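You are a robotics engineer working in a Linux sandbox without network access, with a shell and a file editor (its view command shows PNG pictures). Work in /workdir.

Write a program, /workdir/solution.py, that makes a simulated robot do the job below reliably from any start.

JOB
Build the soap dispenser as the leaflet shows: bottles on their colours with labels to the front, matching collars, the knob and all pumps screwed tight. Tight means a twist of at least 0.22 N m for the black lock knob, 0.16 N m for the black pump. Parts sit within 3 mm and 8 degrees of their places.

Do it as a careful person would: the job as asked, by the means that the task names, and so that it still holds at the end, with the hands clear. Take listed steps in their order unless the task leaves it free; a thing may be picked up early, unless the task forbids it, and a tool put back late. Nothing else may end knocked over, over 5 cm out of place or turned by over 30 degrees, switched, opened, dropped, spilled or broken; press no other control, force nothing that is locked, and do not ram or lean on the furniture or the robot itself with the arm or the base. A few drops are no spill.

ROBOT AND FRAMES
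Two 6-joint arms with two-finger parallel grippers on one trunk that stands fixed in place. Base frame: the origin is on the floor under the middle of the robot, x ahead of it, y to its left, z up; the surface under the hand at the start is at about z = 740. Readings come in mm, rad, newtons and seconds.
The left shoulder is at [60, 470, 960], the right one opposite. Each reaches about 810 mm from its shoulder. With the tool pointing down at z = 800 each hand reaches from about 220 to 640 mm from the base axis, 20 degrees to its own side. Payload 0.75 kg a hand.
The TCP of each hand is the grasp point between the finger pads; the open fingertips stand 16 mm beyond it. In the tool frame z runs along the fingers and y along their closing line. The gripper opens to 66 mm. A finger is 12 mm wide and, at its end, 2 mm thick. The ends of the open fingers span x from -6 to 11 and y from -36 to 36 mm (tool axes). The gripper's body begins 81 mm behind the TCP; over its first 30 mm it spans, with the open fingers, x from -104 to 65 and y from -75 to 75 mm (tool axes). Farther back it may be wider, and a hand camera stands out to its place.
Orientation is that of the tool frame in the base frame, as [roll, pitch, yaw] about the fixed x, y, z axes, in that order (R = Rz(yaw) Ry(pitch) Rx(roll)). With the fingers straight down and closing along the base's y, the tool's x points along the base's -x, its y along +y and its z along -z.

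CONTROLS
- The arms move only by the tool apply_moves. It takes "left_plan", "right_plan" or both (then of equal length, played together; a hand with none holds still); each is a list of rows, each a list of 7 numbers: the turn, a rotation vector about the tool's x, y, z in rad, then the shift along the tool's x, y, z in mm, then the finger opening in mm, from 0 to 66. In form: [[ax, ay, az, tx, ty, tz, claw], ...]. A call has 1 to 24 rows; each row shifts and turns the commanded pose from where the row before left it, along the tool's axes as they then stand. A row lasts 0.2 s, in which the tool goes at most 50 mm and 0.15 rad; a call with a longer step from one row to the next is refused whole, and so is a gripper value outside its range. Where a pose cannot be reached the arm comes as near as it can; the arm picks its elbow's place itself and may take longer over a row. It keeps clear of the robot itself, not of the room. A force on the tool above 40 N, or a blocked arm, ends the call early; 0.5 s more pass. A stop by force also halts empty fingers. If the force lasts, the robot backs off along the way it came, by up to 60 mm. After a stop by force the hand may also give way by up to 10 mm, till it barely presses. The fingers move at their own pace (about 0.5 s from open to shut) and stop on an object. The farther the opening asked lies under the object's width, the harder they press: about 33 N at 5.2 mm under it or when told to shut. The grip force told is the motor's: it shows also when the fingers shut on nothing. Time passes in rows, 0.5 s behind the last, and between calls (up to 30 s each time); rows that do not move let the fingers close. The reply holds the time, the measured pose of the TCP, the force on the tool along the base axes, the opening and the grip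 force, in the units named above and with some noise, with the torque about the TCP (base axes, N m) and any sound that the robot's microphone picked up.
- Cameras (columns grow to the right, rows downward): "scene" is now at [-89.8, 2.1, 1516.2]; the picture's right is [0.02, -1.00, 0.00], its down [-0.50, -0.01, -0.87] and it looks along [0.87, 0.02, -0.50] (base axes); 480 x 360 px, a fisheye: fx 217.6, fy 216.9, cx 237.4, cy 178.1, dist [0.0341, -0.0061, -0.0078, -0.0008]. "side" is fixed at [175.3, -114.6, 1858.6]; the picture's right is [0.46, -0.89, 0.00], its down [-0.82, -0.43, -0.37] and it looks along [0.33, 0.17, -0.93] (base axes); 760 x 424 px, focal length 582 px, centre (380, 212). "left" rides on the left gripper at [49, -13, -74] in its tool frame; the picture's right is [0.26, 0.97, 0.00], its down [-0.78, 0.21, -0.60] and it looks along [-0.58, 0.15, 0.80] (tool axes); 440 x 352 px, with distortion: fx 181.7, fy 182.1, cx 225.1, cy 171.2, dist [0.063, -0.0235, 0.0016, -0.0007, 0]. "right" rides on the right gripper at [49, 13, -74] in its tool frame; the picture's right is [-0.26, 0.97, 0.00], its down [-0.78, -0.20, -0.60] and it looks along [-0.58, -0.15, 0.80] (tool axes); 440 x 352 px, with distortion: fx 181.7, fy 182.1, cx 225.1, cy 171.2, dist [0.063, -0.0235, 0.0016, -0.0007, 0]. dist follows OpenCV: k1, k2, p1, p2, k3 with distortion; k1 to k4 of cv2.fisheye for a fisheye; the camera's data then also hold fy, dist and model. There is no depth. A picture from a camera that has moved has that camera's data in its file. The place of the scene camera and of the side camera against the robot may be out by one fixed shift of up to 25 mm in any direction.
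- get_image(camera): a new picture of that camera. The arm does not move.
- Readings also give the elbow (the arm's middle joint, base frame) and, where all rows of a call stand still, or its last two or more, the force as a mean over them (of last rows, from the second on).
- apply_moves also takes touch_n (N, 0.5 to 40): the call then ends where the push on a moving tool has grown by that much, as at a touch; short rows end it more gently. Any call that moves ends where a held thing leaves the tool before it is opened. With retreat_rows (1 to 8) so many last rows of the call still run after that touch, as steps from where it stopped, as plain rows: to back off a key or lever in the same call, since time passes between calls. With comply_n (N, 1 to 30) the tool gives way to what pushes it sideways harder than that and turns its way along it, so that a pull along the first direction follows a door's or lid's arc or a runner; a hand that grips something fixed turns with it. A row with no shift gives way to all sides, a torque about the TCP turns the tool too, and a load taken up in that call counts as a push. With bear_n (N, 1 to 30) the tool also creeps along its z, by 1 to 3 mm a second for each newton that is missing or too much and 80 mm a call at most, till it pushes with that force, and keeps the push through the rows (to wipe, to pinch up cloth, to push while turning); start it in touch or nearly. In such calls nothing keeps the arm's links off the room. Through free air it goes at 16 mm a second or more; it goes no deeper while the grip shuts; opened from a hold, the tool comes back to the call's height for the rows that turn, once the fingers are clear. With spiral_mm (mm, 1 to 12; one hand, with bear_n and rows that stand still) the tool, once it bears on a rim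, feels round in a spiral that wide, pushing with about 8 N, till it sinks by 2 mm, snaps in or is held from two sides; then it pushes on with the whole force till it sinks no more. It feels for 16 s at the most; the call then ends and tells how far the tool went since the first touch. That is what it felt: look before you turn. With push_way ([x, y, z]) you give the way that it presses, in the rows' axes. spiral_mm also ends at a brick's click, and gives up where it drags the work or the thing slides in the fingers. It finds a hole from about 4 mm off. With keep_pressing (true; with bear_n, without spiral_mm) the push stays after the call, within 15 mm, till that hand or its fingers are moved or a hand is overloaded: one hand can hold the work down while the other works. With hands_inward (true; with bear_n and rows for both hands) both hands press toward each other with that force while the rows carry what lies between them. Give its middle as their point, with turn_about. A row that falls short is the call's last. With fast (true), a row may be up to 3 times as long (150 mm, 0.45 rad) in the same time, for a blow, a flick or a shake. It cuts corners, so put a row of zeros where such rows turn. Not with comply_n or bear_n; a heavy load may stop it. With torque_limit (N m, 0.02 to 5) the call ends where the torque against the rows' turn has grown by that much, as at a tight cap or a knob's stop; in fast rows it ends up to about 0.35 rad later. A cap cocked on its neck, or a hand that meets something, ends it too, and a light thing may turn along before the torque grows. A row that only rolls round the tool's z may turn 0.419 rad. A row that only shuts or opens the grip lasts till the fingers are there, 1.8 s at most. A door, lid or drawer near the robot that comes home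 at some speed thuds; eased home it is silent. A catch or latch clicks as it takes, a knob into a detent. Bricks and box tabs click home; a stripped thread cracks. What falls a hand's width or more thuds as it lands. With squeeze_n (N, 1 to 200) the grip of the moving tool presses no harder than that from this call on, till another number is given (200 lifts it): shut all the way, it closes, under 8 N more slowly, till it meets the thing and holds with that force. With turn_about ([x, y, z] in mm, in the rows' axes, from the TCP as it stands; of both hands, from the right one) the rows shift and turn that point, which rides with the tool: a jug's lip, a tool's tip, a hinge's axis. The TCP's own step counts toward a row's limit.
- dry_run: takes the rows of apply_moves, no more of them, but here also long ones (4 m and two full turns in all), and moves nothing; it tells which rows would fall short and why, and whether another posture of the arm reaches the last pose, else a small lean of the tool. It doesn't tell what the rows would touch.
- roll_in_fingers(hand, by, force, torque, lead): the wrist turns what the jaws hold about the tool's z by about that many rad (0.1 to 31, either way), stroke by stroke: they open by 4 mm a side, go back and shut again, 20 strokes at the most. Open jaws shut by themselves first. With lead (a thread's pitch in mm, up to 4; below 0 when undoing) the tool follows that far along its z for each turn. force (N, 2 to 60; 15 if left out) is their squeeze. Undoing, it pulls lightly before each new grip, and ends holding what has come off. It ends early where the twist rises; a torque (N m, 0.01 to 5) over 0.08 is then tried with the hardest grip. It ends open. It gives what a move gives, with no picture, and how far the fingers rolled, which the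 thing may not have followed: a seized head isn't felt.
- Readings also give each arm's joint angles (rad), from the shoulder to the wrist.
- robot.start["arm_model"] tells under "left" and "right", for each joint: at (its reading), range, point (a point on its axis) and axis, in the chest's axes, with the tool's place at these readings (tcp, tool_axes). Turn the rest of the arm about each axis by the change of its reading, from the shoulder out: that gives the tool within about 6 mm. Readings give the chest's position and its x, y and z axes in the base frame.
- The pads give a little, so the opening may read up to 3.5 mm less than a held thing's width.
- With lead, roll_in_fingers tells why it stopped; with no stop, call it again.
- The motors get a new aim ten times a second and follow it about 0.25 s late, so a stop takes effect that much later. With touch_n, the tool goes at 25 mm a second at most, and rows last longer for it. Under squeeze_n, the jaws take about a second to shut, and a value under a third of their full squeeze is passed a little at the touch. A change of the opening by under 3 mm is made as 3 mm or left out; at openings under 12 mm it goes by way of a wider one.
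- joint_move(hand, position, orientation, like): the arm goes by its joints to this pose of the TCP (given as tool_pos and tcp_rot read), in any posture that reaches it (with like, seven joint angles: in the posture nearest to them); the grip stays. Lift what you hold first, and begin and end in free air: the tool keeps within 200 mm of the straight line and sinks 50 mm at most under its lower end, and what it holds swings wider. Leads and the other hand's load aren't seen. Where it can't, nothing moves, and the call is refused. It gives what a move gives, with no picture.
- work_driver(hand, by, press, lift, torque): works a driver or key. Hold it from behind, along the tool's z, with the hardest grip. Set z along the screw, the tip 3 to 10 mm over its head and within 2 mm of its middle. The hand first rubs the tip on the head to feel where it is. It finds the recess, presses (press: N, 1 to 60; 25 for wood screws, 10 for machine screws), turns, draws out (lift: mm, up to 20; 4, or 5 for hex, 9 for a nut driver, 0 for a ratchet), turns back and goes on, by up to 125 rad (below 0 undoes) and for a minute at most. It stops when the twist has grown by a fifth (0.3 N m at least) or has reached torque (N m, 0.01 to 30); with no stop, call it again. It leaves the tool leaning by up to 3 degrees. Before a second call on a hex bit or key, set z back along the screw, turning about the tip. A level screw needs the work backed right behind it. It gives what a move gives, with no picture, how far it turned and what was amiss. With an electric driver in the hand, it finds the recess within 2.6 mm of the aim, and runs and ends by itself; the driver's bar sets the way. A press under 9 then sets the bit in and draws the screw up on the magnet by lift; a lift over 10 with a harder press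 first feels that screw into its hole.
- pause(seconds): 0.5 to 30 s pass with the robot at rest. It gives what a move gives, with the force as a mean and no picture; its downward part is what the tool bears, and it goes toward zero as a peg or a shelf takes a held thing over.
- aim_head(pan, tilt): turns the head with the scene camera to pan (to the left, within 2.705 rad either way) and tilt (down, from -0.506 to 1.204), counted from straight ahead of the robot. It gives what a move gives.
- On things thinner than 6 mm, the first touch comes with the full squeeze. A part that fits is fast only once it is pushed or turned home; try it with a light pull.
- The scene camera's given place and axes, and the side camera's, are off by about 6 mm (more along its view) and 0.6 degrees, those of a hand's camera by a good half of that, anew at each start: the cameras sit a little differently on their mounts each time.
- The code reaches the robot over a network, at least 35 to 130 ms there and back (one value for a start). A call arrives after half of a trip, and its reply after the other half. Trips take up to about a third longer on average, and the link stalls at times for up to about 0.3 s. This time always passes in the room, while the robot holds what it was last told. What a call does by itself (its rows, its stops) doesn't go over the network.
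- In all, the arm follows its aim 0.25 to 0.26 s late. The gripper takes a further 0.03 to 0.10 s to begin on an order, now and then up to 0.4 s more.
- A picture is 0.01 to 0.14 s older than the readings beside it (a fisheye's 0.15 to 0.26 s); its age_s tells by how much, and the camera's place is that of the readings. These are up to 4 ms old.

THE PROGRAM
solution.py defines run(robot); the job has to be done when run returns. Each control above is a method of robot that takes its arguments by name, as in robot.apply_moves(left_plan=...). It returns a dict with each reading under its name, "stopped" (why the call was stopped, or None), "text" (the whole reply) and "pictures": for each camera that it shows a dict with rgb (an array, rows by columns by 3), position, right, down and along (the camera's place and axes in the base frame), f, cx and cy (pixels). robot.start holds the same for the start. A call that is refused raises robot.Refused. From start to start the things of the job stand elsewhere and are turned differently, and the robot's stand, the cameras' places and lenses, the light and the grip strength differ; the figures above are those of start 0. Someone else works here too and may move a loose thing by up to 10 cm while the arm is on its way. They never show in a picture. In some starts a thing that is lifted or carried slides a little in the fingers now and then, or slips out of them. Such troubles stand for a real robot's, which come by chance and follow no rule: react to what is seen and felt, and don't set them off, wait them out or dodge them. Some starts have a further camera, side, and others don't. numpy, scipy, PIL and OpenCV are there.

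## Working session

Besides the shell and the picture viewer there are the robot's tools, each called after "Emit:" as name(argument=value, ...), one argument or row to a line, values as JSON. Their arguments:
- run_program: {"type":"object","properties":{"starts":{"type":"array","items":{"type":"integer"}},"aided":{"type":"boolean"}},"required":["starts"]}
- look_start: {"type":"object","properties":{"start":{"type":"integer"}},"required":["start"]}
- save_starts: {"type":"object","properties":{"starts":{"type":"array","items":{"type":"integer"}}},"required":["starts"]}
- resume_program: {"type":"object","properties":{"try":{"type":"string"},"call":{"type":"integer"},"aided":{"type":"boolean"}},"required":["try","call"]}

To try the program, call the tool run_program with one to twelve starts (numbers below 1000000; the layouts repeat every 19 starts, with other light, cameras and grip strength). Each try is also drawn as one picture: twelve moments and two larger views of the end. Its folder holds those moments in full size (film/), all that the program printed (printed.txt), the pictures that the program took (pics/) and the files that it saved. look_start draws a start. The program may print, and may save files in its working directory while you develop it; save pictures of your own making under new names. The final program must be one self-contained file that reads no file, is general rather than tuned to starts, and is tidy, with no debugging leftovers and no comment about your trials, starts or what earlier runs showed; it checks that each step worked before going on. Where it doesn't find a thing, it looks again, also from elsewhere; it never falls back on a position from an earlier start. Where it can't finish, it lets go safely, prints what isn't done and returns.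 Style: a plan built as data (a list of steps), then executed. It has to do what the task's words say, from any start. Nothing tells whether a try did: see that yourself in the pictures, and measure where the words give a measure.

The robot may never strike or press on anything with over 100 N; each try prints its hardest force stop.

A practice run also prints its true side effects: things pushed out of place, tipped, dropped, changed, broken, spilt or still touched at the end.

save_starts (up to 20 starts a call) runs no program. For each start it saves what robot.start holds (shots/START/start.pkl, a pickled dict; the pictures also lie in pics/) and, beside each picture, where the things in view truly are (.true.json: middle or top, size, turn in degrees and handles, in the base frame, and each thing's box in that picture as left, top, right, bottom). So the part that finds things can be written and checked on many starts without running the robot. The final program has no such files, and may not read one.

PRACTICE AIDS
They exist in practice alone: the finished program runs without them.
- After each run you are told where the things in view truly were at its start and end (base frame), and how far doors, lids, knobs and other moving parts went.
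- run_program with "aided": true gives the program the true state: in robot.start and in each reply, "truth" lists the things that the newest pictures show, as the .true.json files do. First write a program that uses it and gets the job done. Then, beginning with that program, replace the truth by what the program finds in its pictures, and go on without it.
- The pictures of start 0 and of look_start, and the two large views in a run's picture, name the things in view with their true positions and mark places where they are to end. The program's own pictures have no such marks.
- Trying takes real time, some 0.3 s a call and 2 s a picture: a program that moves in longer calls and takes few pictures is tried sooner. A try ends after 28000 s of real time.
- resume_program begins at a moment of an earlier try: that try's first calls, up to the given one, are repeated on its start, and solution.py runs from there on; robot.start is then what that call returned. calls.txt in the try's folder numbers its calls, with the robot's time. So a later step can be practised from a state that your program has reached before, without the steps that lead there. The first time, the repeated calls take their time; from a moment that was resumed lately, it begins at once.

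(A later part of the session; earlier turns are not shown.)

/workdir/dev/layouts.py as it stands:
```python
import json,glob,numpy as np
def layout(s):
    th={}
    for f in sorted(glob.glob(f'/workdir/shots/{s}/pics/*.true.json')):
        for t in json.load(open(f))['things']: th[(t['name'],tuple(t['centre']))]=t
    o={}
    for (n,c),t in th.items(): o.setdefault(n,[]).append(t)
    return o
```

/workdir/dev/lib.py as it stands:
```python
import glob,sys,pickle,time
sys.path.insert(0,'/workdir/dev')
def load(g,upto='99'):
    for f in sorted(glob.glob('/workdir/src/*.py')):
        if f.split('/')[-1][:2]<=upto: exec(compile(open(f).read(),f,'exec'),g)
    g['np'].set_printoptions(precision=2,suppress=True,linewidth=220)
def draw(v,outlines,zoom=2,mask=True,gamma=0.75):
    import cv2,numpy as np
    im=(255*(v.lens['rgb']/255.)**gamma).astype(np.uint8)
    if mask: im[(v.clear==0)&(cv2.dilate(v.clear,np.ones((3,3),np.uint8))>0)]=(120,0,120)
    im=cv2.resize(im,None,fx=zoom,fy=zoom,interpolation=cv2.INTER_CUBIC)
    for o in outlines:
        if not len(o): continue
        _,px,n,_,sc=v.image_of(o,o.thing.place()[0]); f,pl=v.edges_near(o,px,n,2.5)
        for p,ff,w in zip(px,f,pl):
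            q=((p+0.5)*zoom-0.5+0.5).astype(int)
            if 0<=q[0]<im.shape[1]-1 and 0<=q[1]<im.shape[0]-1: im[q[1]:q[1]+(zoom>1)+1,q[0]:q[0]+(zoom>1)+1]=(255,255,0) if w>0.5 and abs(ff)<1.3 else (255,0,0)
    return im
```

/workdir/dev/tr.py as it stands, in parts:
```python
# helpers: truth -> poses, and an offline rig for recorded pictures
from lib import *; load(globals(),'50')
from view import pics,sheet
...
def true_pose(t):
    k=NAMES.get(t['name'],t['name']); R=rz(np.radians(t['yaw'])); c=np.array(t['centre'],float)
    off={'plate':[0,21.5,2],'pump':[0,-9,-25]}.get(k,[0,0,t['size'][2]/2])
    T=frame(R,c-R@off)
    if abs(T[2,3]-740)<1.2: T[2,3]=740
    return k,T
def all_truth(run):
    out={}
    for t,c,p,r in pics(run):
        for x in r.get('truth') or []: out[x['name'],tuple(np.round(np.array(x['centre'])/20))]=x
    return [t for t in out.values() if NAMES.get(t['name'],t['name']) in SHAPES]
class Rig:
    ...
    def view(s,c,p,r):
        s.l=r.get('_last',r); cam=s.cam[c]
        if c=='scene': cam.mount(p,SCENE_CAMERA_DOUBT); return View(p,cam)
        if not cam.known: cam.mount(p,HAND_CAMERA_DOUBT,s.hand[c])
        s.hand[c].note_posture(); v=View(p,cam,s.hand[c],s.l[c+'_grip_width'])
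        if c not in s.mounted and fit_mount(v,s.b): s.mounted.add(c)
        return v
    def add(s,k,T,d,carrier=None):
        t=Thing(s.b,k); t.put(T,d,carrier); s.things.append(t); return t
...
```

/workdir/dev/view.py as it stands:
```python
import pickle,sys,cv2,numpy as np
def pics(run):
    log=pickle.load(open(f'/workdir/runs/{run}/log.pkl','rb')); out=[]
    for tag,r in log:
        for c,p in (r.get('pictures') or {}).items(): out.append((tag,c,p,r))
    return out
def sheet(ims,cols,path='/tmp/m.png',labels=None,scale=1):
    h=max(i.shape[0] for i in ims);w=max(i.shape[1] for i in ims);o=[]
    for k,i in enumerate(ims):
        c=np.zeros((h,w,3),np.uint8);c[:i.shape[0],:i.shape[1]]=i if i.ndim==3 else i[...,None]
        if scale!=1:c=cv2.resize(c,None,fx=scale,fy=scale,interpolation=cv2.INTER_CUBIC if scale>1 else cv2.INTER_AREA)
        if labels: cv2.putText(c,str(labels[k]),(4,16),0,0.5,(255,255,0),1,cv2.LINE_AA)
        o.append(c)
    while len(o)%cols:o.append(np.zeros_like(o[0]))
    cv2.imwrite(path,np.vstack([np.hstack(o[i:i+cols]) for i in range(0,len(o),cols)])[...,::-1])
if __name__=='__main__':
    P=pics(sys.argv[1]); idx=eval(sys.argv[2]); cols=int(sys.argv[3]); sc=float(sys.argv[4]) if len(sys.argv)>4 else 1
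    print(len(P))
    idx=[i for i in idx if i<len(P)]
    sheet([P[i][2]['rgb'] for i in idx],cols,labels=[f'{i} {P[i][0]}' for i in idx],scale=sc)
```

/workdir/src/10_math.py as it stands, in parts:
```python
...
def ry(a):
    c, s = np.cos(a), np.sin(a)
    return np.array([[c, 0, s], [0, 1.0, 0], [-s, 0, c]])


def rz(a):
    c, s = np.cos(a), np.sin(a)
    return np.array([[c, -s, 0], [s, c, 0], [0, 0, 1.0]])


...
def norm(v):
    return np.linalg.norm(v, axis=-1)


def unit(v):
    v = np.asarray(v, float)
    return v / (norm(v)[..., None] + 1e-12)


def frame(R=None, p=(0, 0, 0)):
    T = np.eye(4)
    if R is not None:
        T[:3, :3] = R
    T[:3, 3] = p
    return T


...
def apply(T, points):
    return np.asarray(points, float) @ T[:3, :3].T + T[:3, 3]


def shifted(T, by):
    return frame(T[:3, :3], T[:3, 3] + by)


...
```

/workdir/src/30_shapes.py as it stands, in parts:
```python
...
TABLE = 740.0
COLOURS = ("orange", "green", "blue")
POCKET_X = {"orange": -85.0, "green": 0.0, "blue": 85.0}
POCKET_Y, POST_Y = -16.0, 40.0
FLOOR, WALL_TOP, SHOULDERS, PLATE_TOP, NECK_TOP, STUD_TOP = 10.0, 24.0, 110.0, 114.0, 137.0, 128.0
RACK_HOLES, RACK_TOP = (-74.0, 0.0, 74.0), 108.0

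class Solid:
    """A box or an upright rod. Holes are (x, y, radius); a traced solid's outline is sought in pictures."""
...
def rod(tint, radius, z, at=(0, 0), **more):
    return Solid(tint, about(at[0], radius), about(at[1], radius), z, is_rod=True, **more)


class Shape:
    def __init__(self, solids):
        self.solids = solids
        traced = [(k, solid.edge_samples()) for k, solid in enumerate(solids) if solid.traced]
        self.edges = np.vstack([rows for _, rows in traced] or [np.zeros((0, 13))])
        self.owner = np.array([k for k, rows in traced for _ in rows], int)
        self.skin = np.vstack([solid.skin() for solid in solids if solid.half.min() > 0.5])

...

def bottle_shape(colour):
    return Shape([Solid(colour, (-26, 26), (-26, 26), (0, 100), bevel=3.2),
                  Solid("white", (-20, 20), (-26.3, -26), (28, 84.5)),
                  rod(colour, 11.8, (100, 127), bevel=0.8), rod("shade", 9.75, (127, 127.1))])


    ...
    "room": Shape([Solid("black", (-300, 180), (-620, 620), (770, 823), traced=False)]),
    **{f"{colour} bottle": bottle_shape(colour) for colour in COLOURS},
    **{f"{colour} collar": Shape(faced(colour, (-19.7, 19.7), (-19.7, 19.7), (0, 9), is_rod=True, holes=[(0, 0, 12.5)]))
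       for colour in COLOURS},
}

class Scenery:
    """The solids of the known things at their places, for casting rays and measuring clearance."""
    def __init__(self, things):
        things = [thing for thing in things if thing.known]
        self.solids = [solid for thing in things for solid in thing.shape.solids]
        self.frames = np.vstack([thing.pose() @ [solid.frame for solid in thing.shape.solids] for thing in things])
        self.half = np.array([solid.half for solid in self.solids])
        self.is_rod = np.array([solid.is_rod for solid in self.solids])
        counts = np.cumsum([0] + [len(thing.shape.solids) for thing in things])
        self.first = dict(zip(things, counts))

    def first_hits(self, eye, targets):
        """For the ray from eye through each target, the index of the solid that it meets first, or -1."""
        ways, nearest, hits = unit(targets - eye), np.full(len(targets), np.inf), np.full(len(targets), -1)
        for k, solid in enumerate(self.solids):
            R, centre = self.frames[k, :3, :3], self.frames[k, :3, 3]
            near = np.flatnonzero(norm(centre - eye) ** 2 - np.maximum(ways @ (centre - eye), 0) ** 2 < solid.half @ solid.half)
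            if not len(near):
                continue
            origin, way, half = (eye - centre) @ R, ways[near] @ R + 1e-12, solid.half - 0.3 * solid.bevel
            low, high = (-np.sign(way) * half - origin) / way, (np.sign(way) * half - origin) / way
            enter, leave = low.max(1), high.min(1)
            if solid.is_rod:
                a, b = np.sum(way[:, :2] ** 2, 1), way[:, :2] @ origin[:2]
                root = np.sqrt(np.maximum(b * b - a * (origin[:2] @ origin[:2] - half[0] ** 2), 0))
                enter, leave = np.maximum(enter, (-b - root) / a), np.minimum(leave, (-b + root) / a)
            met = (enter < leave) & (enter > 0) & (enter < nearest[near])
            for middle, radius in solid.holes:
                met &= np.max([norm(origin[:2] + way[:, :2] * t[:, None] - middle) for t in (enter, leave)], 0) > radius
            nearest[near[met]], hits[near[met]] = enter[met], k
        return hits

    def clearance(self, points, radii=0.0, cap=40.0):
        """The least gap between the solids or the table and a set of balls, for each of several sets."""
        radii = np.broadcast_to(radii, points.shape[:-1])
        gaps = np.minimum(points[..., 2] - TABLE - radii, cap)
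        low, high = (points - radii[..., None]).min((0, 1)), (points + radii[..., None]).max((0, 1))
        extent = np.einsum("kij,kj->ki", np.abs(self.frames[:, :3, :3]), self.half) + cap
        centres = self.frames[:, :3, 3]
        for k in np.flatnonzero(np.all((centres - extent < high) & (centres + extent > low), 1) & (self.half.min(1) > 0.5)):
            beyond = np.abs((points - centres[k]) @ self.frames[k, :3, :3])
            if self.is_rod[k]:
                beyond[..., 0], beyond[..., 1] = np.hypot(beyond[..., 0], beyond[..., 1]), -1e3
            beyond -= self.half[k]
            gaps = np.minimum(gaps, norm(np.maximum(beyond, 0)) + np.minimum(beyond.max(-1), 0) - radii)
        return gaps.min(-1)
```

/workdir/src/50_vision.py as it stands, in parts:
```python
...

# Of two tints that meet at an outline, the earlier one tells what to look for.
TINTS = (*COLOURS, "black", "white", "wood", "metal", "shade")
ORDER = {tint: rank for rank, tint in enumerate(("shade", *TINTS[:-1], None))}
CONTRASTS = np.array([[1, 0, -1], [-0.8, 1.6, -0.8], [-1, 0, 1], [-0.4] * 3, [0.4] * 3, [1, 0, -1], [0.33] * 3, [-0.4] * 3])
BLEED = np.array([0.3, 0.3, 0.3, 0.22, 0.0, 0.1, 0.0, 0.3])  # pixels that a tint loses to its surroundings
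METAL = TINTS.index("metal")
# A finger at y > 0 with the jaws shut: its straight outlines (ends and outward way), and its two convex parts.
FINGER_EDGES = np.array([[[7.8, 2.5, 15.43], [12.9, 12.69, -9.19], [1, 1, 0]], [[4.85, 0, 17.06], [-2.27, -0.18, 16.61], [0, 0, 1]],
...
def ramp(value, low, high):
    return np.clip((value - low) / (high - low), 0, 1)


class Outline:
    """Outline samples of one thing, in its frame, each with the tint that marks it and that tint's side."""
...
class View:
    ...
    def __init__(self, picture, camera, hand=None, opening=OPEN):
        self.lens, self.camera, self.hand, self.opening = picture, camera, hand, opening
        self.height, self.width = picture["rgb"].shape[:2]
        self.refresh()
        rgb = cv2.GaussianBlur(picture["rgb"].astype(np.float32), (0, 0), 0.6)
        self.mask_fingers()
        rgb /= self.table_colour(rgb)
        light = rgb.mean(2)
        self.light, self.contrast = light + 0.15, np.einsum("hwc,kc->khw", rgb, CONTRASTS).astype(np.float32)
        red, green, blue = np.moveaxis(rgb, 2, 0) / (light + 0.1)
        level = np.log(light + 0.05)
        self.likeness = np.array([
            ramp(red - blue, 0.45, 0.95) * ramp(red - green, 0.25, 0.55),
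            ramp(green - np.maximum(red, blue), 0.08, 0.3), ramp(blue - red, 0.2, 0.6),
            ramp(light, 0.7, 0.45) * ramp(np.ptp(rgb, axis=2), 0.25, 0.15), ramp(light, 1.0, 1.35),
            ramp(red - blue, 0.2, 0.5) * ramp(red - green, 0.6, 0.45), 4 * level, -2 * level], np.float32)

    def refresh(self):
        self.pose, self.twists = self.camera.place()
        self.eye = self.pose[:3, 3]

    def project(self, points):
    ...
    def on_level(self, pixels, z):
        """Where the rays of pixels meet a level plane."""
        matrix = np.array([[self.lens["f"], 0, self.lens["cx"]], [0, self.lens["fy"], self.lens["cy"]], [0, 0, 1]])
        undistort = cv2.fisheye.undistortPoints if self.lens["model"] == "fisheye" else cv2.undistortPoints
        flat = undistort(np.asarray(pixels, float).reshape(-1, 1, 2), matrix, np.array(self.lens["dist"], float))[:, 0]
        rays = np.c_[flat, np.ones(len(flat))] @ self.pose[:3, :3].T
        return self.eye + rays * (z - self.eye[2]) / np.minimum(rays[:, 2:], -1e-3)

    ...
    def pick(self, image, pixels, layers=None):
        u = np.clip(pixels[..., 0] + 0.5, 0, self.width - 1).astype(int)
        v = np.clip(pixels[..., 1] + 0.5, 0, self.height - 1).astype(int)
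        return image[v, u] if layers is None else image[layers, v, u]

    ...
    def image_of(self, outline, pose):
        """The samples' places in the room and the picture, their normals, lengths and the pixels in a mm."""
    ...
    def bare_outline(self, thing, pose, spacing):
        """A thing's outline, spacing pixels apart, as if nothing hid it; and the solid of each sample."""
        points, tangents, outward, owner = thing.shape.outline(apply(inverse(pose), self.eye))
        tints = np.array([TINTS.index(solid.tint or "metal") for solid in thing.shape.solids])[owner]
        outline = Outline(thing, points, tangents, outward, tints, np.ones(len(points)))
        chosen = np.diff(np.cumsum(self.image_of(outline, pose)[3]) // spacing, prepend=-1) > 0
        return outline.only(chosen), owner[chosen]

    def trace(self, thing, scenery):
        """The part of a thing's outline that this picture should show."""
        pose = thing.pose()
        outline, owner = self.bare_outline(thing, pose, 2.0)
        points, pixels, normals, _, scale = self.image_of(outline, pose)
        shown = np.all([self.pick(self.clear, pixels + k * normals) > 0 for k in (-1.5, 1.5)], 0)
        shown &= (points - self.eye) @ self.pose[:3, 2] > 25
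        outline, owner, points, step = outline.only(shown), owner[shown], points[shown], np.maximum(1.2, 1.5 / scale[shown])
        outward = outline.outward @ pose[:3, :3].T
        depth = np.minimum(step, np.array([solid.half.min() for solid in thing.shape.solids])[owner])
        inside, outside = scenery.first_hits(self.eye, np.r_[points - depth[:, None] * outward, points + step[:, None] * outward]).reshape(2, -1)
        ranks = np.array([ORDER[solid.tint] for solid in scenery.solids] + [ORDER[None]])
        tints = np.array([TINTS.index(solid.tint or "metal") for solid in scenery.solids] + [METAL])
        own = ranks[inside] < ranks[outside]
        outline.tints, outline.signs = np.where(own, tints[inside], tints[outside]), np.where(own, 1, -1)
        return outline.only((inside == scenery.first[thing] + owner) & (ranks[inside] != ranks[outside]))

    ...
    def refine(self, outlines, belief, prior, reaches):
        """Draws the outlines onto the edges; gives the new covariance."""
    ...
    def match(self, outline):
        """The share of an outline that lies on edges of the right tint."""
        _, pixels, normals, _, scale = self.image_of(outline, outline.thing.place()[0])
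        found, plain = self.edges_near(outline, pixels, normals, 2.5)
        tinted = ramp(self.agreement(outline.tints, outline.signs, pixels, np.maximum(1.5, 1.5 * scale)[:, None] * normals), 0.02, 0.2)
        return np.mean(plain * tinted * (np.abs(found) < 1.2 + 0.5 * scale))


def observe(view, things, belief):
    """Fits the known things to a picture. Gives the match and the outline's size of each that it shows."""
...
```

View /tmp/m.png

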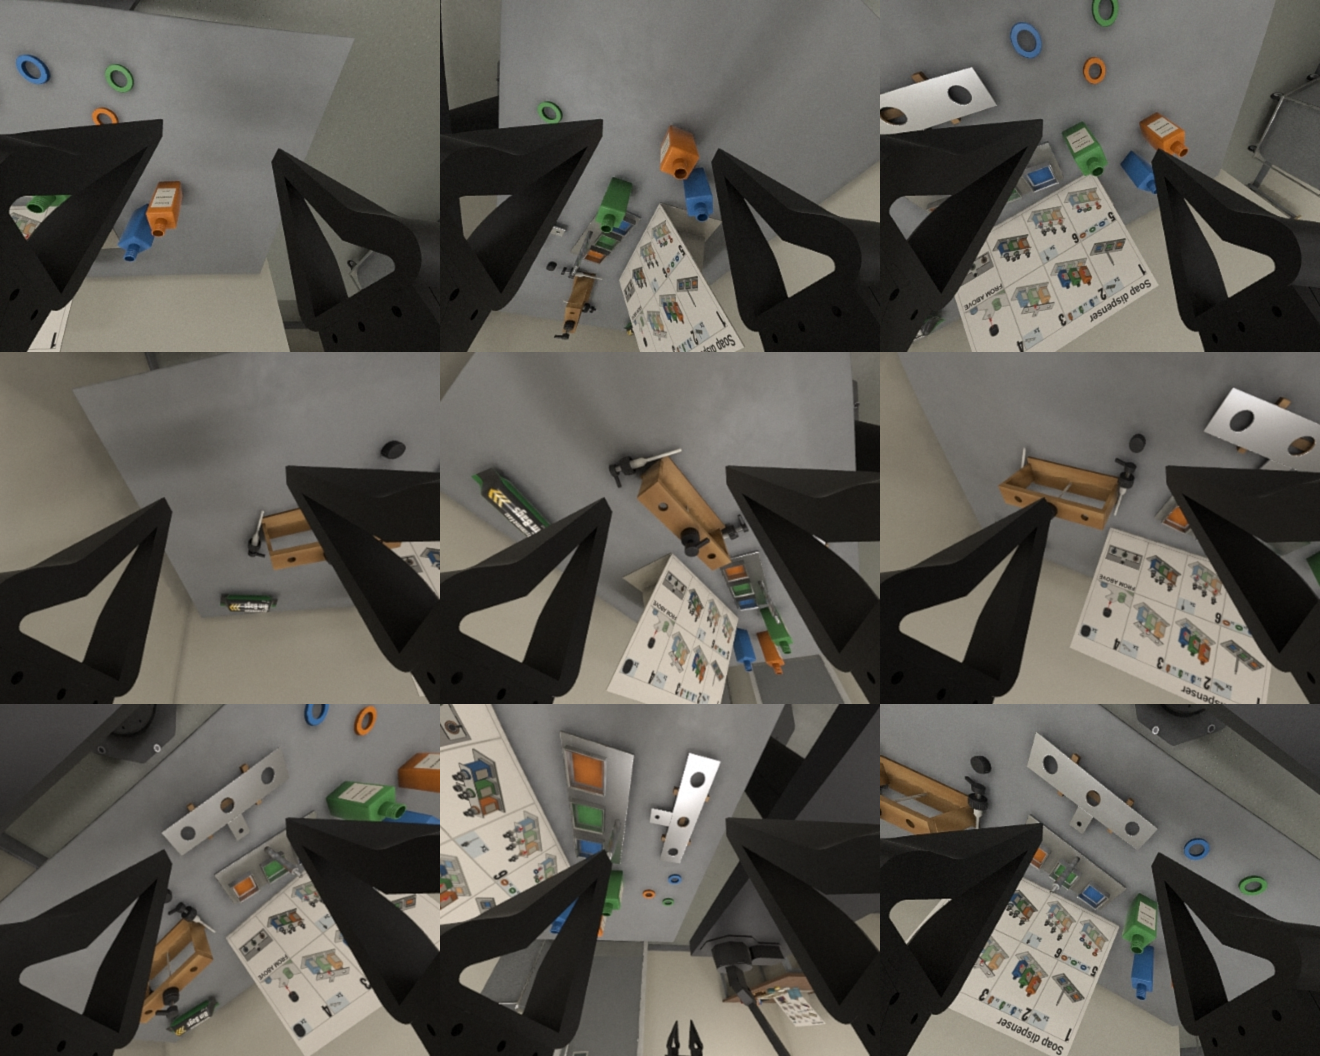

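```bash
cd /workdir/dev && export OMP_NUM_THREADS=1 OPENBLAS_NUM_THREADS=1 && cat > col.py <<'EOF'
from tr import *
from multiprocessing import Pool
RUNS=[r.split('/')[-1] for r in sorted(glob.glob('/workdir/runs/024_*'))]
def one(run):
    g=Rig(); out={}
    for t in all_truth(run):
        if t['tilt']>20: continue
        k,T=true_pose(t); g.add(k,T,STANDING*[1,1,0.1,0.1,0.1,1] if k!='pump' else np.array([.01,.01,.02,1,1,.5]))
    for t,c,p,r in pics(run):
        if t=='start': continue
        v=g.view(c,p,r); observe(v,g.things,g.b); sc=Scenery(g.things)
        px=np.mgrid[0:v.height:2,0:v.width:2][::-1].transpose(1,2,0).astype(float); W=v.on_level(px.reshape(-1,2),740)
        h=sc.first_hits(v.eye,W).reshape(px.shape[:2]); names=np.array([f"{th.kind.split()[-1]}.{s.tint}" for th in g.things if th.known for s in th.shape.solids]+['table'])
        rgb=cv2.GaussianBlur(p['rgb'].astype(np.float32),(0,0),0.6)/np.median(v.camera.greys or [np.median(p['rgb'],(0,1))],0)
        ok=(v.clear[::2,::2]>0)&((h>=0)|((W[:,0]>200)&(W[:,0]<700)&(abs(W[:,1])<550)).reshape(h.shape))
        u,idx=np.unique(names,return_inverse=True); lab=idx[h].astype(np.uint8); k3=np.ones((3,3),np.uint8)
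        core=ok&(cv2.erode(lab,k3)==cv2.dilate(lab,k3))
        for i,n in enumerate(u):
            x=rgb[::2,::2][core&(lab==i)]
            if len(x): out.setdefault((n,c=='scene'),[]).append(x[::max(1,len(x)//300)])
    return {k:np.vstack(x) for k,x in out.items()}
if __name__=='__main__':
    R=Pool(2).map(one,RUNS,1); pickle.dump(R,open('/tmp/col.pkl','wb'))
    for k in sorted({k for r in R for k in r}):
        x=np.vstack([r[k] for r in R if k in r]); l=x.mean(1); r,g,b=(x/(l[:,None]+0.1)).T
        f=lambda a:'%5.2f %5.2f %5.2f'%tuple(np.percentile(a,[7,50,93]))
        if len(x)>15: print('%-16s %d %6d L %s | r-b %s | r-g %s | g-max %s'%(k[0],k[1],len(x),f(l),f(r-b),f(r-g),f(g-np.maximum(r,b))))
EOF
time python col.py
```

```text
bottle.blue      0  12330 L  0.44  0.64  0.89 | r-b -0.89 -0.79 -0.60 | r-g -0.41 -0.36 -0.27 | g-max -0.49 -0.43 -0.34
bottle.blue      1    276 L  0.55  0.71  0.85 | r-b -0.90 -0.83 -0.75 | r-g -0.42 -0.38 -0.33 | g-max -0.48 -0.44 -0.40
bottle.green     0  11883 L  0.40  0.58  0.82 | r-b  0.01  0.03  0.06 | r-g -0.52 -0.46 -0.35 | g-max  0.35  0.46  0.52
bottle.green     1    215 L  0.51  0.71  0.82 | r-b  0.02  0.04  0.06 | r-g -0.55 -0.47 -0.43 | g-max  0.43  0.47  0.55
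bottle.orange    0  10592 L  0.50  0.69  0.95 | r-b  0.81  1.12  1.27 | r-g  0.47  0.61  0.69 | g-max -0.69 -0.61 -0.47
bottle.orange    1    263 L  0.60  0.75  0.94 | r-b  1.07  1.18  1.35 | r-g  0.59  0.65  0.75 | g-max -0.75 -0.65 -0.59
bottle.shade     0    687 L  0.09  0.21  0.31 | r-b -0.97  0.08  1.41 | r-g -0.58 -0.34  0.88 | g-max -0.88 -0.50  0.58
bottle.white     0   3839 L  1.00  1.21  1.36 | r-b  0.07  0.09  0.13 | r-g  0.01  0.03  0.05 | g-max -0.05 -0.03 -0.01
bottle.white     1    112 L  1.09  1.21  1.31 | r-b  0.08  0.12  0.14 | r-g  0.02  0.04  0.05 | g-max -0.05 -0.04 -0.02
collar.blue      0    306 L  0.81  0.97  1.26 | r-b -0.74 -0.62 -0.46 | r-g -0.33 -0.27 -0.19 | g-max -0.40 -0.35 -0.27
collar.green     0    167 L  0.71  0.88  1.11 | r-b  0.00  0.03  0.05 | r-g -0.48 -0.42 -0.21 | g-max  0.21  0.42  0.48
collar.orange    0    250 L  0.84  1.07  1.35 | r-b  0.51  0.88  1.11 | r-g  0.32  0.50  0.60 | g-max -0.60 -0.50 -0.32
knob.black       0   1954 L  0.21  0.44  0.69 | r-b -0.04 -0.01  0.03 | r-g -0.03 -0.01  0.02 | g-max -0.03 -0.01  0.01
leaflet.white    0  29765 L  0.70  1.46  1.69 | r-b -0.00  0.06  0.13 | r-g -0.03  0.02  0.04 | g-max -0.05 -0.02  0.01
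leaflet.white    1   3749 L  0.87  1.49  1.66 | r-b  0.01  0.07  0.15 | r-g -0.02  0.02  0.06 | g-max -0.06 -0.02  0.01
plate.metal      0  22368 L  1.15  1.68  2.27 | r-b -0.11 -0.02  0.03 | r-g -0.05 -0.01  0.01 | g-max -0.07 -0.02  0.01
plate.metal      1    598 L  1.08  1.14  1.24 | r-b  0.00  0.02  0.07 | r-g -0.01  0.00  0.02 | g-max -0.02 -0.00  0.01
pump.black       0   4921 L  0.18  0.29  0.55 | r-b -0.02  0.04  0.23 | r-g -0.02  0.01  0.11 | g-max -0.11 -0.02  0.01
pump.black       1     20 L  0.19  0.24  0.35 | r-b  0.00  0.07  0.22 | r-g -0.01  0.03  0.09 | g-max -0.09 -0.03  0.01
rack.wood        0  22198 L  0.48  0.75  0.97 | r-b  0.49  0.60  0.67 | r-g  0.23  0.28  0.32 | g-max -0.32 -0.28 -0.23
rack.wood        1   1242 L  0.52  0.74  0.90 | r-b  0.56  0.63  0.69 | r-g  0.26  0.29  0.33 | g-max -0.33 -0.29 -0.26
rest.wood        0   2644 L  0.36  0.64  0.86 | r-b -0.04  0.03  0.43 | r-g -0.02  0.02  0.21 | g-max -0.21 -0.03  0.00
room.black       0  16145 L  0.19  0.49  0.63 | r-b -0.04 -0.01  0.05 | r-g -0.02  0.00  0.02 | g-max -0.04 -0.02  0.01
room.black       1   3640 L  0.30  0.51  0.66 | r-b -0.03 -0.01  0.05 | r-g -0.01  0.00  0.02 | g-max -0.03 -0.01  0.00
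stand.blue       0   3304 L  0.60  0.73  0.83 | r-b -0.81 -0.74 -0.61 | r-g -0.36 -0.32 -0.26 | g-max -0.45 -0.41 -0.34
stand.blue       1     56 L  0.62  0.67  0.72 | r-b -0.83 -0.79 -0.75 | r-g -0.38 -0.35 -0.33 | g-max -0.46 -0.44 -0.42
stand.green      0   3329 L  0.53  0.68  0.79 | r-b -0.01  0.02  0.04 | r-g -0.47 -0.43 -0.34 | g-max  0.34  0.42  0.47
stand.green      1     46 L  0.59  0.63  0.68 | r-b  0.02  0.03  0.05 | r-g -0.48 -0.46 -0.40 | g-max  0.40  0.46  0.48
stand.metal      0  29090 L  0.56  0.88  1.28 | r-b -0.04  0.02  0.08 | r-g -0.05 -0.00  0.02 | g-max -0.04 -0.00  0.03
stand.metal      1   1512 L  0.79  0.96  1.32 | r-b -0.01  0.03  0.06 | r-g -0.01  0.00  0.02 | g-max -0.03 -0.00  0.01
stand.orange     0   3325 L  0.65  0.80  0.90 | r-b  0.84  1.00  1.11 | r-g  0.50  0.56  0.61 | g-max -0.61 -0.56 -0.50
stand.orange     1     67 L  0.66  0.78  0.84 | r-b  1.02  1.11  1.18 | r-g  0.58  0.62  0.65 | g-max -0.65 -0.62 -0.58
table            0  36700 L  0.80  1.01  1.14 | r-b -0.04 -0.02  0.01 | r-g -0.03 -0.01  0.00 | g-max -0.02 -0.01  0.01
table            1   3765 L  0.92  1.02  1.11 | r-b -0.03 -0.01  0.00 | r-g -0.02 -0.01  0.00 | g-max -0.01 -0.00  0.01
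real	0m17.786s
user	0m31.900s
sys	0m1.761s
```

```bash
cd /workdir/dev && cat m6.py m7.py | head -80; python -c "
from layouts import *
for s in range(19):
    o=layout(s)
    f=lambda n:' '.join('(%d,%d,%d%s)'%(*t['centre'][:2],t['yaw'],' T%d'%t['tilt'] if t['tilt']>5 else '') for k in o if n in k for t in o[k])
    print(s,'st',f('stand'),'pl',f('lock plate'),'rk',f('rack'),'pu',f('black pump'))
"
```

```text
def run(robot):
    k,L,R=setup(robot)
    try:
        k.pic('scene'); k.pic('side')
        S=k.F('stand'); a=R; a.claw=42; C=apply(S,[0,39,0]); b=bearing(a,C)
        def pose(psi,z): return frame(pointing(psi,0),[C[0],C[1],z])
        g=pose(b+2.4,k.F('knob')[2,3]+21); jgo(a,lifted(g,25)); print(to(a,g)); k.pic('right')
        roll=lambda d,n,w:[[0,0,d,0,0,0,w]]*n
        for i in range(12):
            a.grip(0); ok=a.send(roll(0.4,12,0),torque_limit=0.25)
            print(i,'w',a.width(),'F',a.reading('wrist_force'),'M',np.array(a.reading('moment'))*100,k.tell('knob'),k.tell('stand')[:40],a.pose()[:3,3],k.n,k.readings['t'])
            if not ok: break
            a.claw=42; a.send(roll(0,2,42)+roll(-0.4,12,42))
            g=pose(b+2.4,k.F('knob')[2,3]+21)
            if abs(a.miss(g)[0][2])>1.5: a.settle(g)
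        a.grip(42); print('tight',k.tell('knob')); k.pic('right'); g=pose(b+2.4,k.F('knob')[2,3]+21); jgo(a,g); a.settle(g); a.grip(0); print('calls',k.n,a.reading('finger_force'))
        for i in range(14):
            a.send(roll(0.03,2,0) if i<9 else roll(0.1,3,0)); print('  M',np.array(a.reading('moment'))*100,'lead',a.lead()*1e3,'yaw',round(np.degrees(heading(a.pose())),1),k.tell('knob')[:46],k.tell('stand')[20:42])
        a.grip(42); back(a,30); k.pic('right')
    finally: k.save()
def run(robot):
    k,L,R=setup(robot); R.claw=42
    try:
        k.pic('scene'); k.pic('side'); back(R,40); home(R); k.pic('side')
        S=k.F('stand'); a=L
        for name,bot,lean,err in(('blue collar','blue shower',0.5,0),('green collar','green cond',0.25,1.5),('orange collar','orange sham',0,3)):
            K=k.F(name); D=frame(p=k.F(bot)[:3,3]+[0,0,127]); b=bearing(a,D[:3,3]); b0=bearing(a,K[:3,3])+(0,1.2)[lean>0.1]
            G=lambda psi,P:frame(pointing(psi,lean),P[:3,3]+UP*(5.5+5*lean)-pointing(psi,lean)[:,2]*13)
            g=G(b0,K); a.grip(56); jgo(a,lifted(g,170)); a.go(lifted(g,30)); print(to(a,g)); k.pic('left','pre'); a.grip(0); st(a,'grip'); a.go(lifted(g,170)); print(k.tell(name))
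            jgo(a,lifted(G(b,D),20)); k.pic('left','over'); align(k,a,name,shifted(D,[0,err,0]),5); k.pic('left','near')
            g=a.pose()
            for dz in(-10,-18,-29):
                a.go(lifted(g,dz),3,free=False); st(a,'down'); print(k.tell(name))
                if a.pose()[2,3]-g[2,3]-dz>4 and dz>-25: wiggle(a,lifted(g,dz),0,2.5); st(a,'wiggle'); print(k.tell(name))
            release(a,50); a.go(lifted(a.pose(),45)); print('END',k.tell(name),k.n); k.pic('left','done')
        home(L); print('calls',k.n)
        a=R; near=np.array([411,-274.]); P=k.F('black pump',near); t=k.T('black pump',near); print(t)
        C=np.array([411,-274,848.])+rz(np.radians(t['yaw']))@[0,8.5,0]; g=frame(pointing(np.radians(t['yaw']+90),0.0),C+UP*20); a.grip(50); jgo(a,lifted(g,70)); k.pic('right','above'); print(to(a,g)); k.pic('right','pre'); a.grip(0); st(a,'grip'); a.go(lifted(g,135),15); k.pic('right','held'); print(k.tell('black pump',near))
        D=k.F('blue shower')[:3,3]+[0,0,127]; g=frame(pointing(0.3),D+UP*(94+20+12)); jgo(a,g); print(to(a,g)); k.pic('right','over'); k.pic('side'); print(k.tell('black pump',D))
        g=lifted(g,-100); print(to(a,g));  k.pic('right','near'); print(k.tell('black pump',D),'calls',k.n)
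        for dz in(-8,-14,-20,-28):
            a.go(lifted(g,dz),3,free=False); st(a,'down'); print(k.tell('black pump',D))
        k.pic('right','down'); print('calls',k.n)
        for i in range(12):
            ok=a.send([[0,0,0.2,0,0,0.1,0]]*2,torque_limit=0.2); print('  M',np.array(a.reading('moment'))*100,a.pose()[:3,3],k.tell('black pump',D))
            if a.joints()[5]>2.6: break
        print('calls',k.n)
    finally: k.save()
0 st (512,19,83) pl (358,0,-94) rk  pu (511,-213,-90 T90) (526,-326,-76) (557,-442,-105 T90)
1 st (455,-144,82) pl (276,-158,-93) rk  pu (581,-411,-110) (568,-484,-94) (534,-632,-116 T90)
2 st (407,-165,-96) pl (242,-213,-86) rk (426,-495,-104) pu (435,-421,-114) (418,-494,-98) (401,-565,-90)
3 st (475,-101,-106) pl (288,-45,-71) rk (518,-437,-100) pu (522,-363,-110) (509,-436,-94) (483,-552,6 T90)
4 st (407,-18,-85) pl (212,-8,-87) rk (420,-347,-90) pu (411,-274,-100) (411,-348,-84) (411,-421,-76)
5 st (443,-40,-99) pl (279,-54,-80) rk (549,-390,-99) pu (553,-316,-109) (540,-390,-93) (523,-535,40 T90)
6 st (481,-41,-98) pl (282,-103,-105) rk (499,-374,-97) pu (500,-300,-107) (490,-374,-91) (467,-513,8 T90)
7 st (481,-57,-95) pl (325,-2,-100) rk (460,-375,-118) pu (487,-306,-128) (452,-371,-112) (417,-436,-104)
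8 st (389,-99,-87) pl (246,-94,-92) rk (454,-395,-87) pu (458,-276,-125 T83) (446,-397,-81) (450,-470,-73)
9 st (409,-41,102) pl (228,-95,-95) rk (465,-346,-69) pu (431,-280,-79) (457,-350,-63) (517,-503,-116 T90)
10 st (435,-26,-87) pl (280,-58,-85) rk (426,-387,-100) pu (431,-313,-110) (417,-386,-94) (405,-458,-86)
11 st (479,-132,-84) pl (279,-172,-77) rk (489,-425,-76) pu (463,-356,-86) (481,-428,-70) (502,-637,-115 T90)
12 st (490,-27,-91) pl (324,52,-88) rk (611,-334,-117) pu (637,-264,-127) (603,-331,-111) (531,-460,-131 T90)
13 st (501,-40,-102) pl (313,-20,-87) rk (478,-377,-78) pu (454,-306,-88) (469,-379,-72) (485,-451,-64)
14 st (512,-39,-86) pl (308,-11,-95) rk (493,-348,-104) pu (502,-275,-114) (484,-347,-98) (474,-487,44 T90)
15 st (473,-81,88) pl (261,-116,-81) rk  pu (469,-313,-91 T90) (454,-432,-83) (456,-505,-75)
16 st (473,-94,-104) pl (293,-61,-95) rk (516,-377,-98) pu (518,-303,-108) (507,-377,-92) (497,-449,-84)
17 st (538,-5,-96) pl (368,20,-84) rk (517,-297,-85) pu (502,-224,-95) (508,-299,-79) (536,-473,-114 T90)
18 st (519,-20,70) pl (330,1,-90) rk (618,-326,-109) pu (634,-253,-119) (610,-324,-103) (573,-459,-103 T90)
```

```bash
cd /workdir && python - <<'EOF'
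import re
p='src/50_vision.py'; s=open(p).read()
s=s.replace("""            ramp(red - blue, 0.45, 0.95) * ramp(red - green, 0.25, 0.55),
            ramp(green - np.maximum(red, blue), 0.08, 0.3), ramp(blue - red, 0.2, 0.6),
            ramp(light, 0.7, 0.45) * ramp(np.ptp(rgb, axis=2), 0.25, 0.15), ramp(light, 1.0, 1.35),
            ramp(red - blue, 0.2, 0.5) * ramp(red - green, 0.6, 0.45), 4 * level, -2 * level], np.float32)""",
"""            ramp(red - blue, 0.2, 0.7) * ramp(red - green, 0.15, 0.45),
            ramp(green - np.maximum(red, blue), 0.06, 0.3), ramp(blue - red, 0.12, 0.5),
            ramp(light, 0.8, 0.45) * ramp(np.ptp(rgb, axis=2), 0.25, 0.15), ramp(light, 1.0, 1.35),
            ramp(red - blue, 0.2, 0.5) * ramp(red - green, 0.5, 0.38), 4 * level, -2 * level], np.float32)""")
s=s.replace("""reshape(2, -1)
        ranks""","""reshape(2, -1)
        ranks""")
s=s.replace("""inside, outside = scenery.first_hits(self.eye, np.r_[points - depth[:, None] * outward, points + step[:, None] * outward]).reshape(2, -1)""",
"""beside = np.r_[points - depth[:, None] * outward, points + step[:, None] * outward]
        inside, outside = scenery.first_hits(self.eye, beside)[0].reshape(2, -1)""")
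s=s.replace("""        ranks = np.array([ORDER[solid.tint] for solid in scenery.solids] + [ORDER[None]])
        tints = np.array([TINTS.index(solid.tint or "metal") for solid in scenery.solids] + [METAL])
""","""        ranks, tints = np.array([ORDER[solid.tint] for solid in scenery.solids] + [ORDER[None]]), scenery.tints
""")
s=s.replace("""        tints = np.array([TINTS.index(solid.tint or "metal") for solid in thing.shape.solids])[owner]
        outline = Outline(thing, points, tangents, outward, tints, np.ones(len(points)))""",
"""        outline = Outline(thing, points, tangents, outward, thing.shape.tints[owner], np.ones(len(points)))""")
s=s.replace('''# Of two tints that meet at an outline, the earlier one tells what to look for.
TINTS = (*COLOURS, "black", "white", "wood", "metal", "shade")
''','''# Of two tints that meet at an outline, the earlier one tells what to look for.
''')
s=s.replace('''METAL = TINTS.index("metal")\n''','')
open(p,'w').write(s)
p='src/30_shapes.py'; s=open(p).read()
s=s.replace('''POCKET_X = {''','''TINTS = (*COLOURS, "black", "white", "wood", "metal", "shade")
METAL = TINTS.index("metal")
POCKET_X = {''',1)
s=s.replace('''        self.solids = solids
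        traced''','''        self.solids, self.tints = solids, np.array([TINTS.index(solid.tint or "metal") for solid in solids])
        traced''')
s=s.replace('''        self.is_rod = np.array([solid.is_rod for solid in self.solids])
''','''        self.is_rod = np.array([solid.is_rod for solid in self.solids])
        self.tints = np.concatenate([*(thing.shape.tints for thing in things), [METAL]])
''')
s=s.replace('''the index of the solid that it meets first, or -1."""''','''the index of the solid that it meets first (or -1) and how far off."""''')
s=s.replace('''        return hits
''','''        return hits, nearest
''')
s=s.replace('''def bottle_shape(colour):
    return Shape([Solid(colour, (-26, 26), (-26, 26), (0, 100), bevel=3.2),
                  Solid("white", (-20, 20), (-26.3, -26), (28, 84.5)),
                  rod(colour, 11.8, (100, 127), bevel=0.8), rod("shade", 9.75, (127, 127.1))])
''','''def bottle_shape(colour, *label):
    return Shape([Solid(colour, (-26, 26), (-26, 26), (0, 100), bevel=3.2),
                  rod(colour, 11.8, (100, 127), bevel=0.8), rod("shade", 9.75, (127, 127.1)), *label])
''')
s=s.replace('''       for colour in COLOURS},
}
''','''       for colour in COLOURS},
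}
LABELLED = {f"{colour} bottle": bottle_shape(colour, Solid("white", (-20, 20), (-26.3, -26), (28, 84.5))) for colour in COLOURS}
''')
open(p,'w').write(s)
EOF
cat > src/55_search.py <<'EOF'


# ---------------------------------------------------------------- finding things anywhere in a picture

WORK_AREA = np.array([[150.0, -760.0], [860.0, 680.0]])


class Lookout:
    """How to seek a kind of thing: the tint at a mark on it, the size of a search cell, and the ways it may rest."""

    def __init__(self, tint, mark, cell, rests, doubt=STANDING):
        self.tint, self.mark, self.cell, self.rests, self.doubt = TINTS.index(tint), np.array(mark, float), cell, rests, doubt


def headings(count, span=2 * np.pi, first=0.0, height=0.0, tilt=np.eye(3)):
    return [frame(rz(first + span * k / count) @ tilt, (0, 0, TABLE + height)) for k in range(count)]


LOOKOUTS = {
    "leaflet": [Lookout("white", (0, -29, 132), 80, headings(11, 1.4, -2.2), STANDING * [1, 1, 1, 2, 2, 1])],
    "rack": [Lookout("wood", (0, 0, RACK_TOP), 50, headings(20, np.pi))],
    "stand": [Lookout("green", (0, POCKET_Y, FLOOR), 40, headings(48))],
    "plate": [Lookout("metal", (42, 0, 4), 50, headings(48, height=REST_TOP))],
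    "knob": [Lookout("black", (0, 0, 12), 30, headings(1))],
    "pump": [Lookout("black", (0, 0, 9), 30, [rest for roll in (-1.2, 1.2) for rest in
                                                headings(24, height=16.4, tilt=ry(np.pi / 2) @ rz(roll + np.pi / 2))], LYING)],
    **{f"{colour} bottle": [Lookout(colour, (0, 0, 80), 40, headings(7, np.pi / 2))] for colour in COLOURS},
    **{f"{colour} collar": [Lookout(colour, (0, 0, 9), 30, headings(1))] for colour in COLOURS},
}


def search_cells(view, lookout, scenery, near):
    """Middles of the cells in which the picture shows the tint of a mark and no known thing explains it."""
    level = apply(lookout.rests[0], lookout.mark)[2]
    likeness = view.likeness[lookout.tint]
    if lookout.tint == METAL:
        likeness = likeness - cv2.blur(likeness, (31, 31))
    pixels = np.argwhere((likeness > 0.25) & (view.clear > 0))[:, ::-1]
    if not len(pixels):
        return []
    points = view.on_level(pixels[::len(pixels) // 6000 + 1], level)
    points = points[np.all((points[:, :2] > WORK_AREA[0]) & (points[:, :2] < WORK_AREA[1]), 1)]
    if near is not None:
        points = points[norm(points[:, :2] - near[:2]) < 190]
    hits, depths = scenery.first_hits(view.eye, points)
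    points = points[(hits < 0) | ((scenery.tints[hits] != lookout.tint) & (depths > norm(points - view.eye)))]
    cells, counts = np.unique(np.round(points[:, :2] / lookout.cell), axis=0, return_counts=True)
    return [np.r_[cells[k] * lookout.cell, level] for k in np.argsort(-counts)[:60] if counts[k] > 1]


def best_shift(view, thing, pose, mark, reach):
    """The level shift of a pose at which its outline agrees best with the picture: agreement and new pose."""
    spot = apply(pose, mark)
    pixel = view.project(spot)
    rate = max(np.sqrt(abs(np.linalg.det(view.project(spot + np.eye(3)[:2]) - pixel))), 0.05)
    step = max(reach / 4, 1 / rate)
    outline, _ = view.bare_outline(thing, pose, max(1.5, rate * norm(np.ptp(thing.shape.skin, axis=0)) / 25))
    _, pixels, normals, _, _ = view.image_of(outline, pose)
    offsets = np.arange(-np.ceil(reach / step), np.ceil(reach / step) + 1) * step
    shifts = np.stack(np.meshgrid(offsets, offsets, [0]), -1).reshape(-1, 3)
    moved = pixels + (view.project(spot + shifts) - pixel)[:, None]
    scores = view.agreement(outline.tints, outline.signs, moved, max(1.2, 0.8 * step * rate) * normals).mean(1)
    return scores.max(), shifted(pose, shifts[np.argmax(scores)])


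def guesses_on_table(view, thing, scenery, near):
    """Likely poses of a loose thing, with their doubts and carriers, best first."""
    found = []
    for lookout in LOOKOUTS[thing.kind]:
        for cell in search_cells(view, lookout, scenery, near):
            for rest in lookout.rests:
                pose = shifted(rest, (cell - apply(rest, lookout.mark)) * [1, 1, 0])
                found.append((*best_shift(view, thing, pose, lookout.mark, lookout.cell / 2), lookout.doubt, None))
    return found


def guesses_in_rack(view, thing, rack):
    poses = [rack.pose() @ frame(rz(angle), (x, 0, RACK_TOP)) for x in RACK_HOLES for angle in np.arange(16) * np.pi / 8]
    return [(*best_shift(view, thing, pose, (0, 0, 25), 2.0), PERCHED, rack) for pose in poses]


def try_guess(view, thing, things, belief, pose, doubt, carrier):
    """Fits a guess to the picture and takes it back; gives its merit and its fitted pose."""
    state, spread = belief.state.copy(), belief.spread.copy()
    thing.put(pose, doubt, carrier)
    prior, merit = belief.state.copy(), 0.0
    for reaches in ((5, 4, 3), (3, 2), ()):
        outline = view.trace(thing, Scenery(things))
        if len(outline) < 8:
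            break
        if reaches:
            view.refine([outline], belief, prior, reaches)
        else:
            whole = len(view.bare_outline(thing, thing.pose(), 2.0)[0])
            merit = view.match(outline) * min(1.0, len(outline) / (0.6 * whole)) ** 0.5
    pose, thing.known = thing.pose(), False
    belief.state, belief.spread = state, spread
    view.refresh()
    return merit, pose


def search(view, thing, things, belief, near=None, least=0.55):
    """Seeks a thing whose place is not known. Puts it where the picture shows it, and gives the merit of that."""
    scenery, rack = Scenery(things), next(other for other in things if other.kind == "rack")
    guesses = guesses_on_table(view, thing, scenery, near)
    if thing.kind == "pump" and rack.known:
        guesses += guesses_in_rack(view, thing, rack)
    others = Scenery([other for other in things if other.kind not in ("rest", "room")] + things[:1])
    tried, best = [], (least, None)
    for agreement, pose, doubt, carrier in sorted(guesses, key=lambda guess: -guess[0])[:150]:
        skin = apply(pose, thing.shape.skin)
        if agreement < 0.15 or len(tried) == 8:
            break
        if any(norm(skin - other).max() < 14 for other in tried):
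            continue
        if others.clearance((skin[skin[:, 2] > pose[2, 3] + 6] if carrier else skin)[None], table=False)[0] > -6:
            tried.append(skin)
            merit, fitted = try_guess(view, thing, things, belief, pose, doubt, carrier)
            if merit > best[0]:
                best = merit, (fitted, doubt, carrier)
    if best[1] is None:
        return 0.0
    thing.put(*best[1])
    return best[0]


def label_votes(view, bottle, scenery):
    """For each of a bottle's four faces: above 0 where the picture shows paper, below 0 where it shows none."""
    patch = np.mgrid[-15:16:6, -26.3:-26, 34:80:9].reshape(3, -1).T
    votes, own = np.zeros(4), scenery.first[bottle] + np.arange(len(bottle.shape.solids))
    for k in range(4):
        face = bottle.pose() @ frame(rz(k * np.pi / 2))
        points = apply(face, patch)
        pixels = view.project(points)
        shown = (view.pick(view.clear, pixels) > 0) & np.isin(scenery.first_hits(view.eye, points)[0], own)
        facing = unit(view.eye - points.mean(0)) @ -face[:3, 1]
        if facing > 0.15 and shown.sum() > 8:
            bare = np.mean(view.pick(view.likeness[bottle.shape.tints[0]], pixels[shown]) > 0.6)
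            votes[k] = (1 - 2 * bare) * min(1.0, shown.mean() * cv2.contourArea(cv2.convexHull(pixels.astype(np.float32))) / 40)
    return votes
EOF
python - <<'EOF'
p='/workdir/src/30_shapes.py'; s=open(p).read()
s=s.replace('RACK_HOLES, RACK_TOP = (-74.0, 0.0, 74.0), 108.0','RACK_HOLES, RACK_TOP, REST_TOP = (-74.0, 0.0, 74.0), 108.0, 14.0')
s=s.replace('def clearance(self, points, radii=0.0, cap=40.0):','def clearance(self, points, radii=0.0, cap=40.0, table=True):')
s=s.replace('gaps = np.minimum(points[..., 2] - TABLE - radii, cap)','gaps = np.minimum(points[..., 2] - TABLE - radii if table else np.full(radii.shape, cap), cap)')
open(p,'w').write(s)
EOF
sed -i "s/load(globals(),'50')/load(globals(),'55')/" dev/tr.py
cd dev; python -c "
from tr import *
for r in ('024_start0','024_start8','024_start5'):
    for t in all_truth(r):
        if t['tilt']>20: print(t)
"
```

```text
{'name': 'black pump', 'centre': [511.0, -213.0, 754.0], 'size': [33.0, 50.0, 138.0], 'yaw': -90.0, 'tilt': 90, 'foot_top_z': [731.0, 776.0]}
{'name': 'black pump', 'centre': [557.0, -442.0, 758.0], 'size': [33.0, 50.0, 138.0], 'yaw': -105.0, 'tilt': 90, 'foot_top_z': [736.0, 781.0]}
{'name': 'black pump', 'centre': [458.0, -276.0, 749.0], 'size': [33.0, 50.0, 138.0], 'yaw': -125.0, 'tilt': 83, 'foot_top_z': [714.0, 785.0]}
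{'name': 'black pump', 'centre': [523.0, -535.0, 754.0], 'size': [33.0, 50.0, 138.0], 'yaw': 40.0, 'tilt': 90, 'foot_top_z': [731.0, 776.0]}
```

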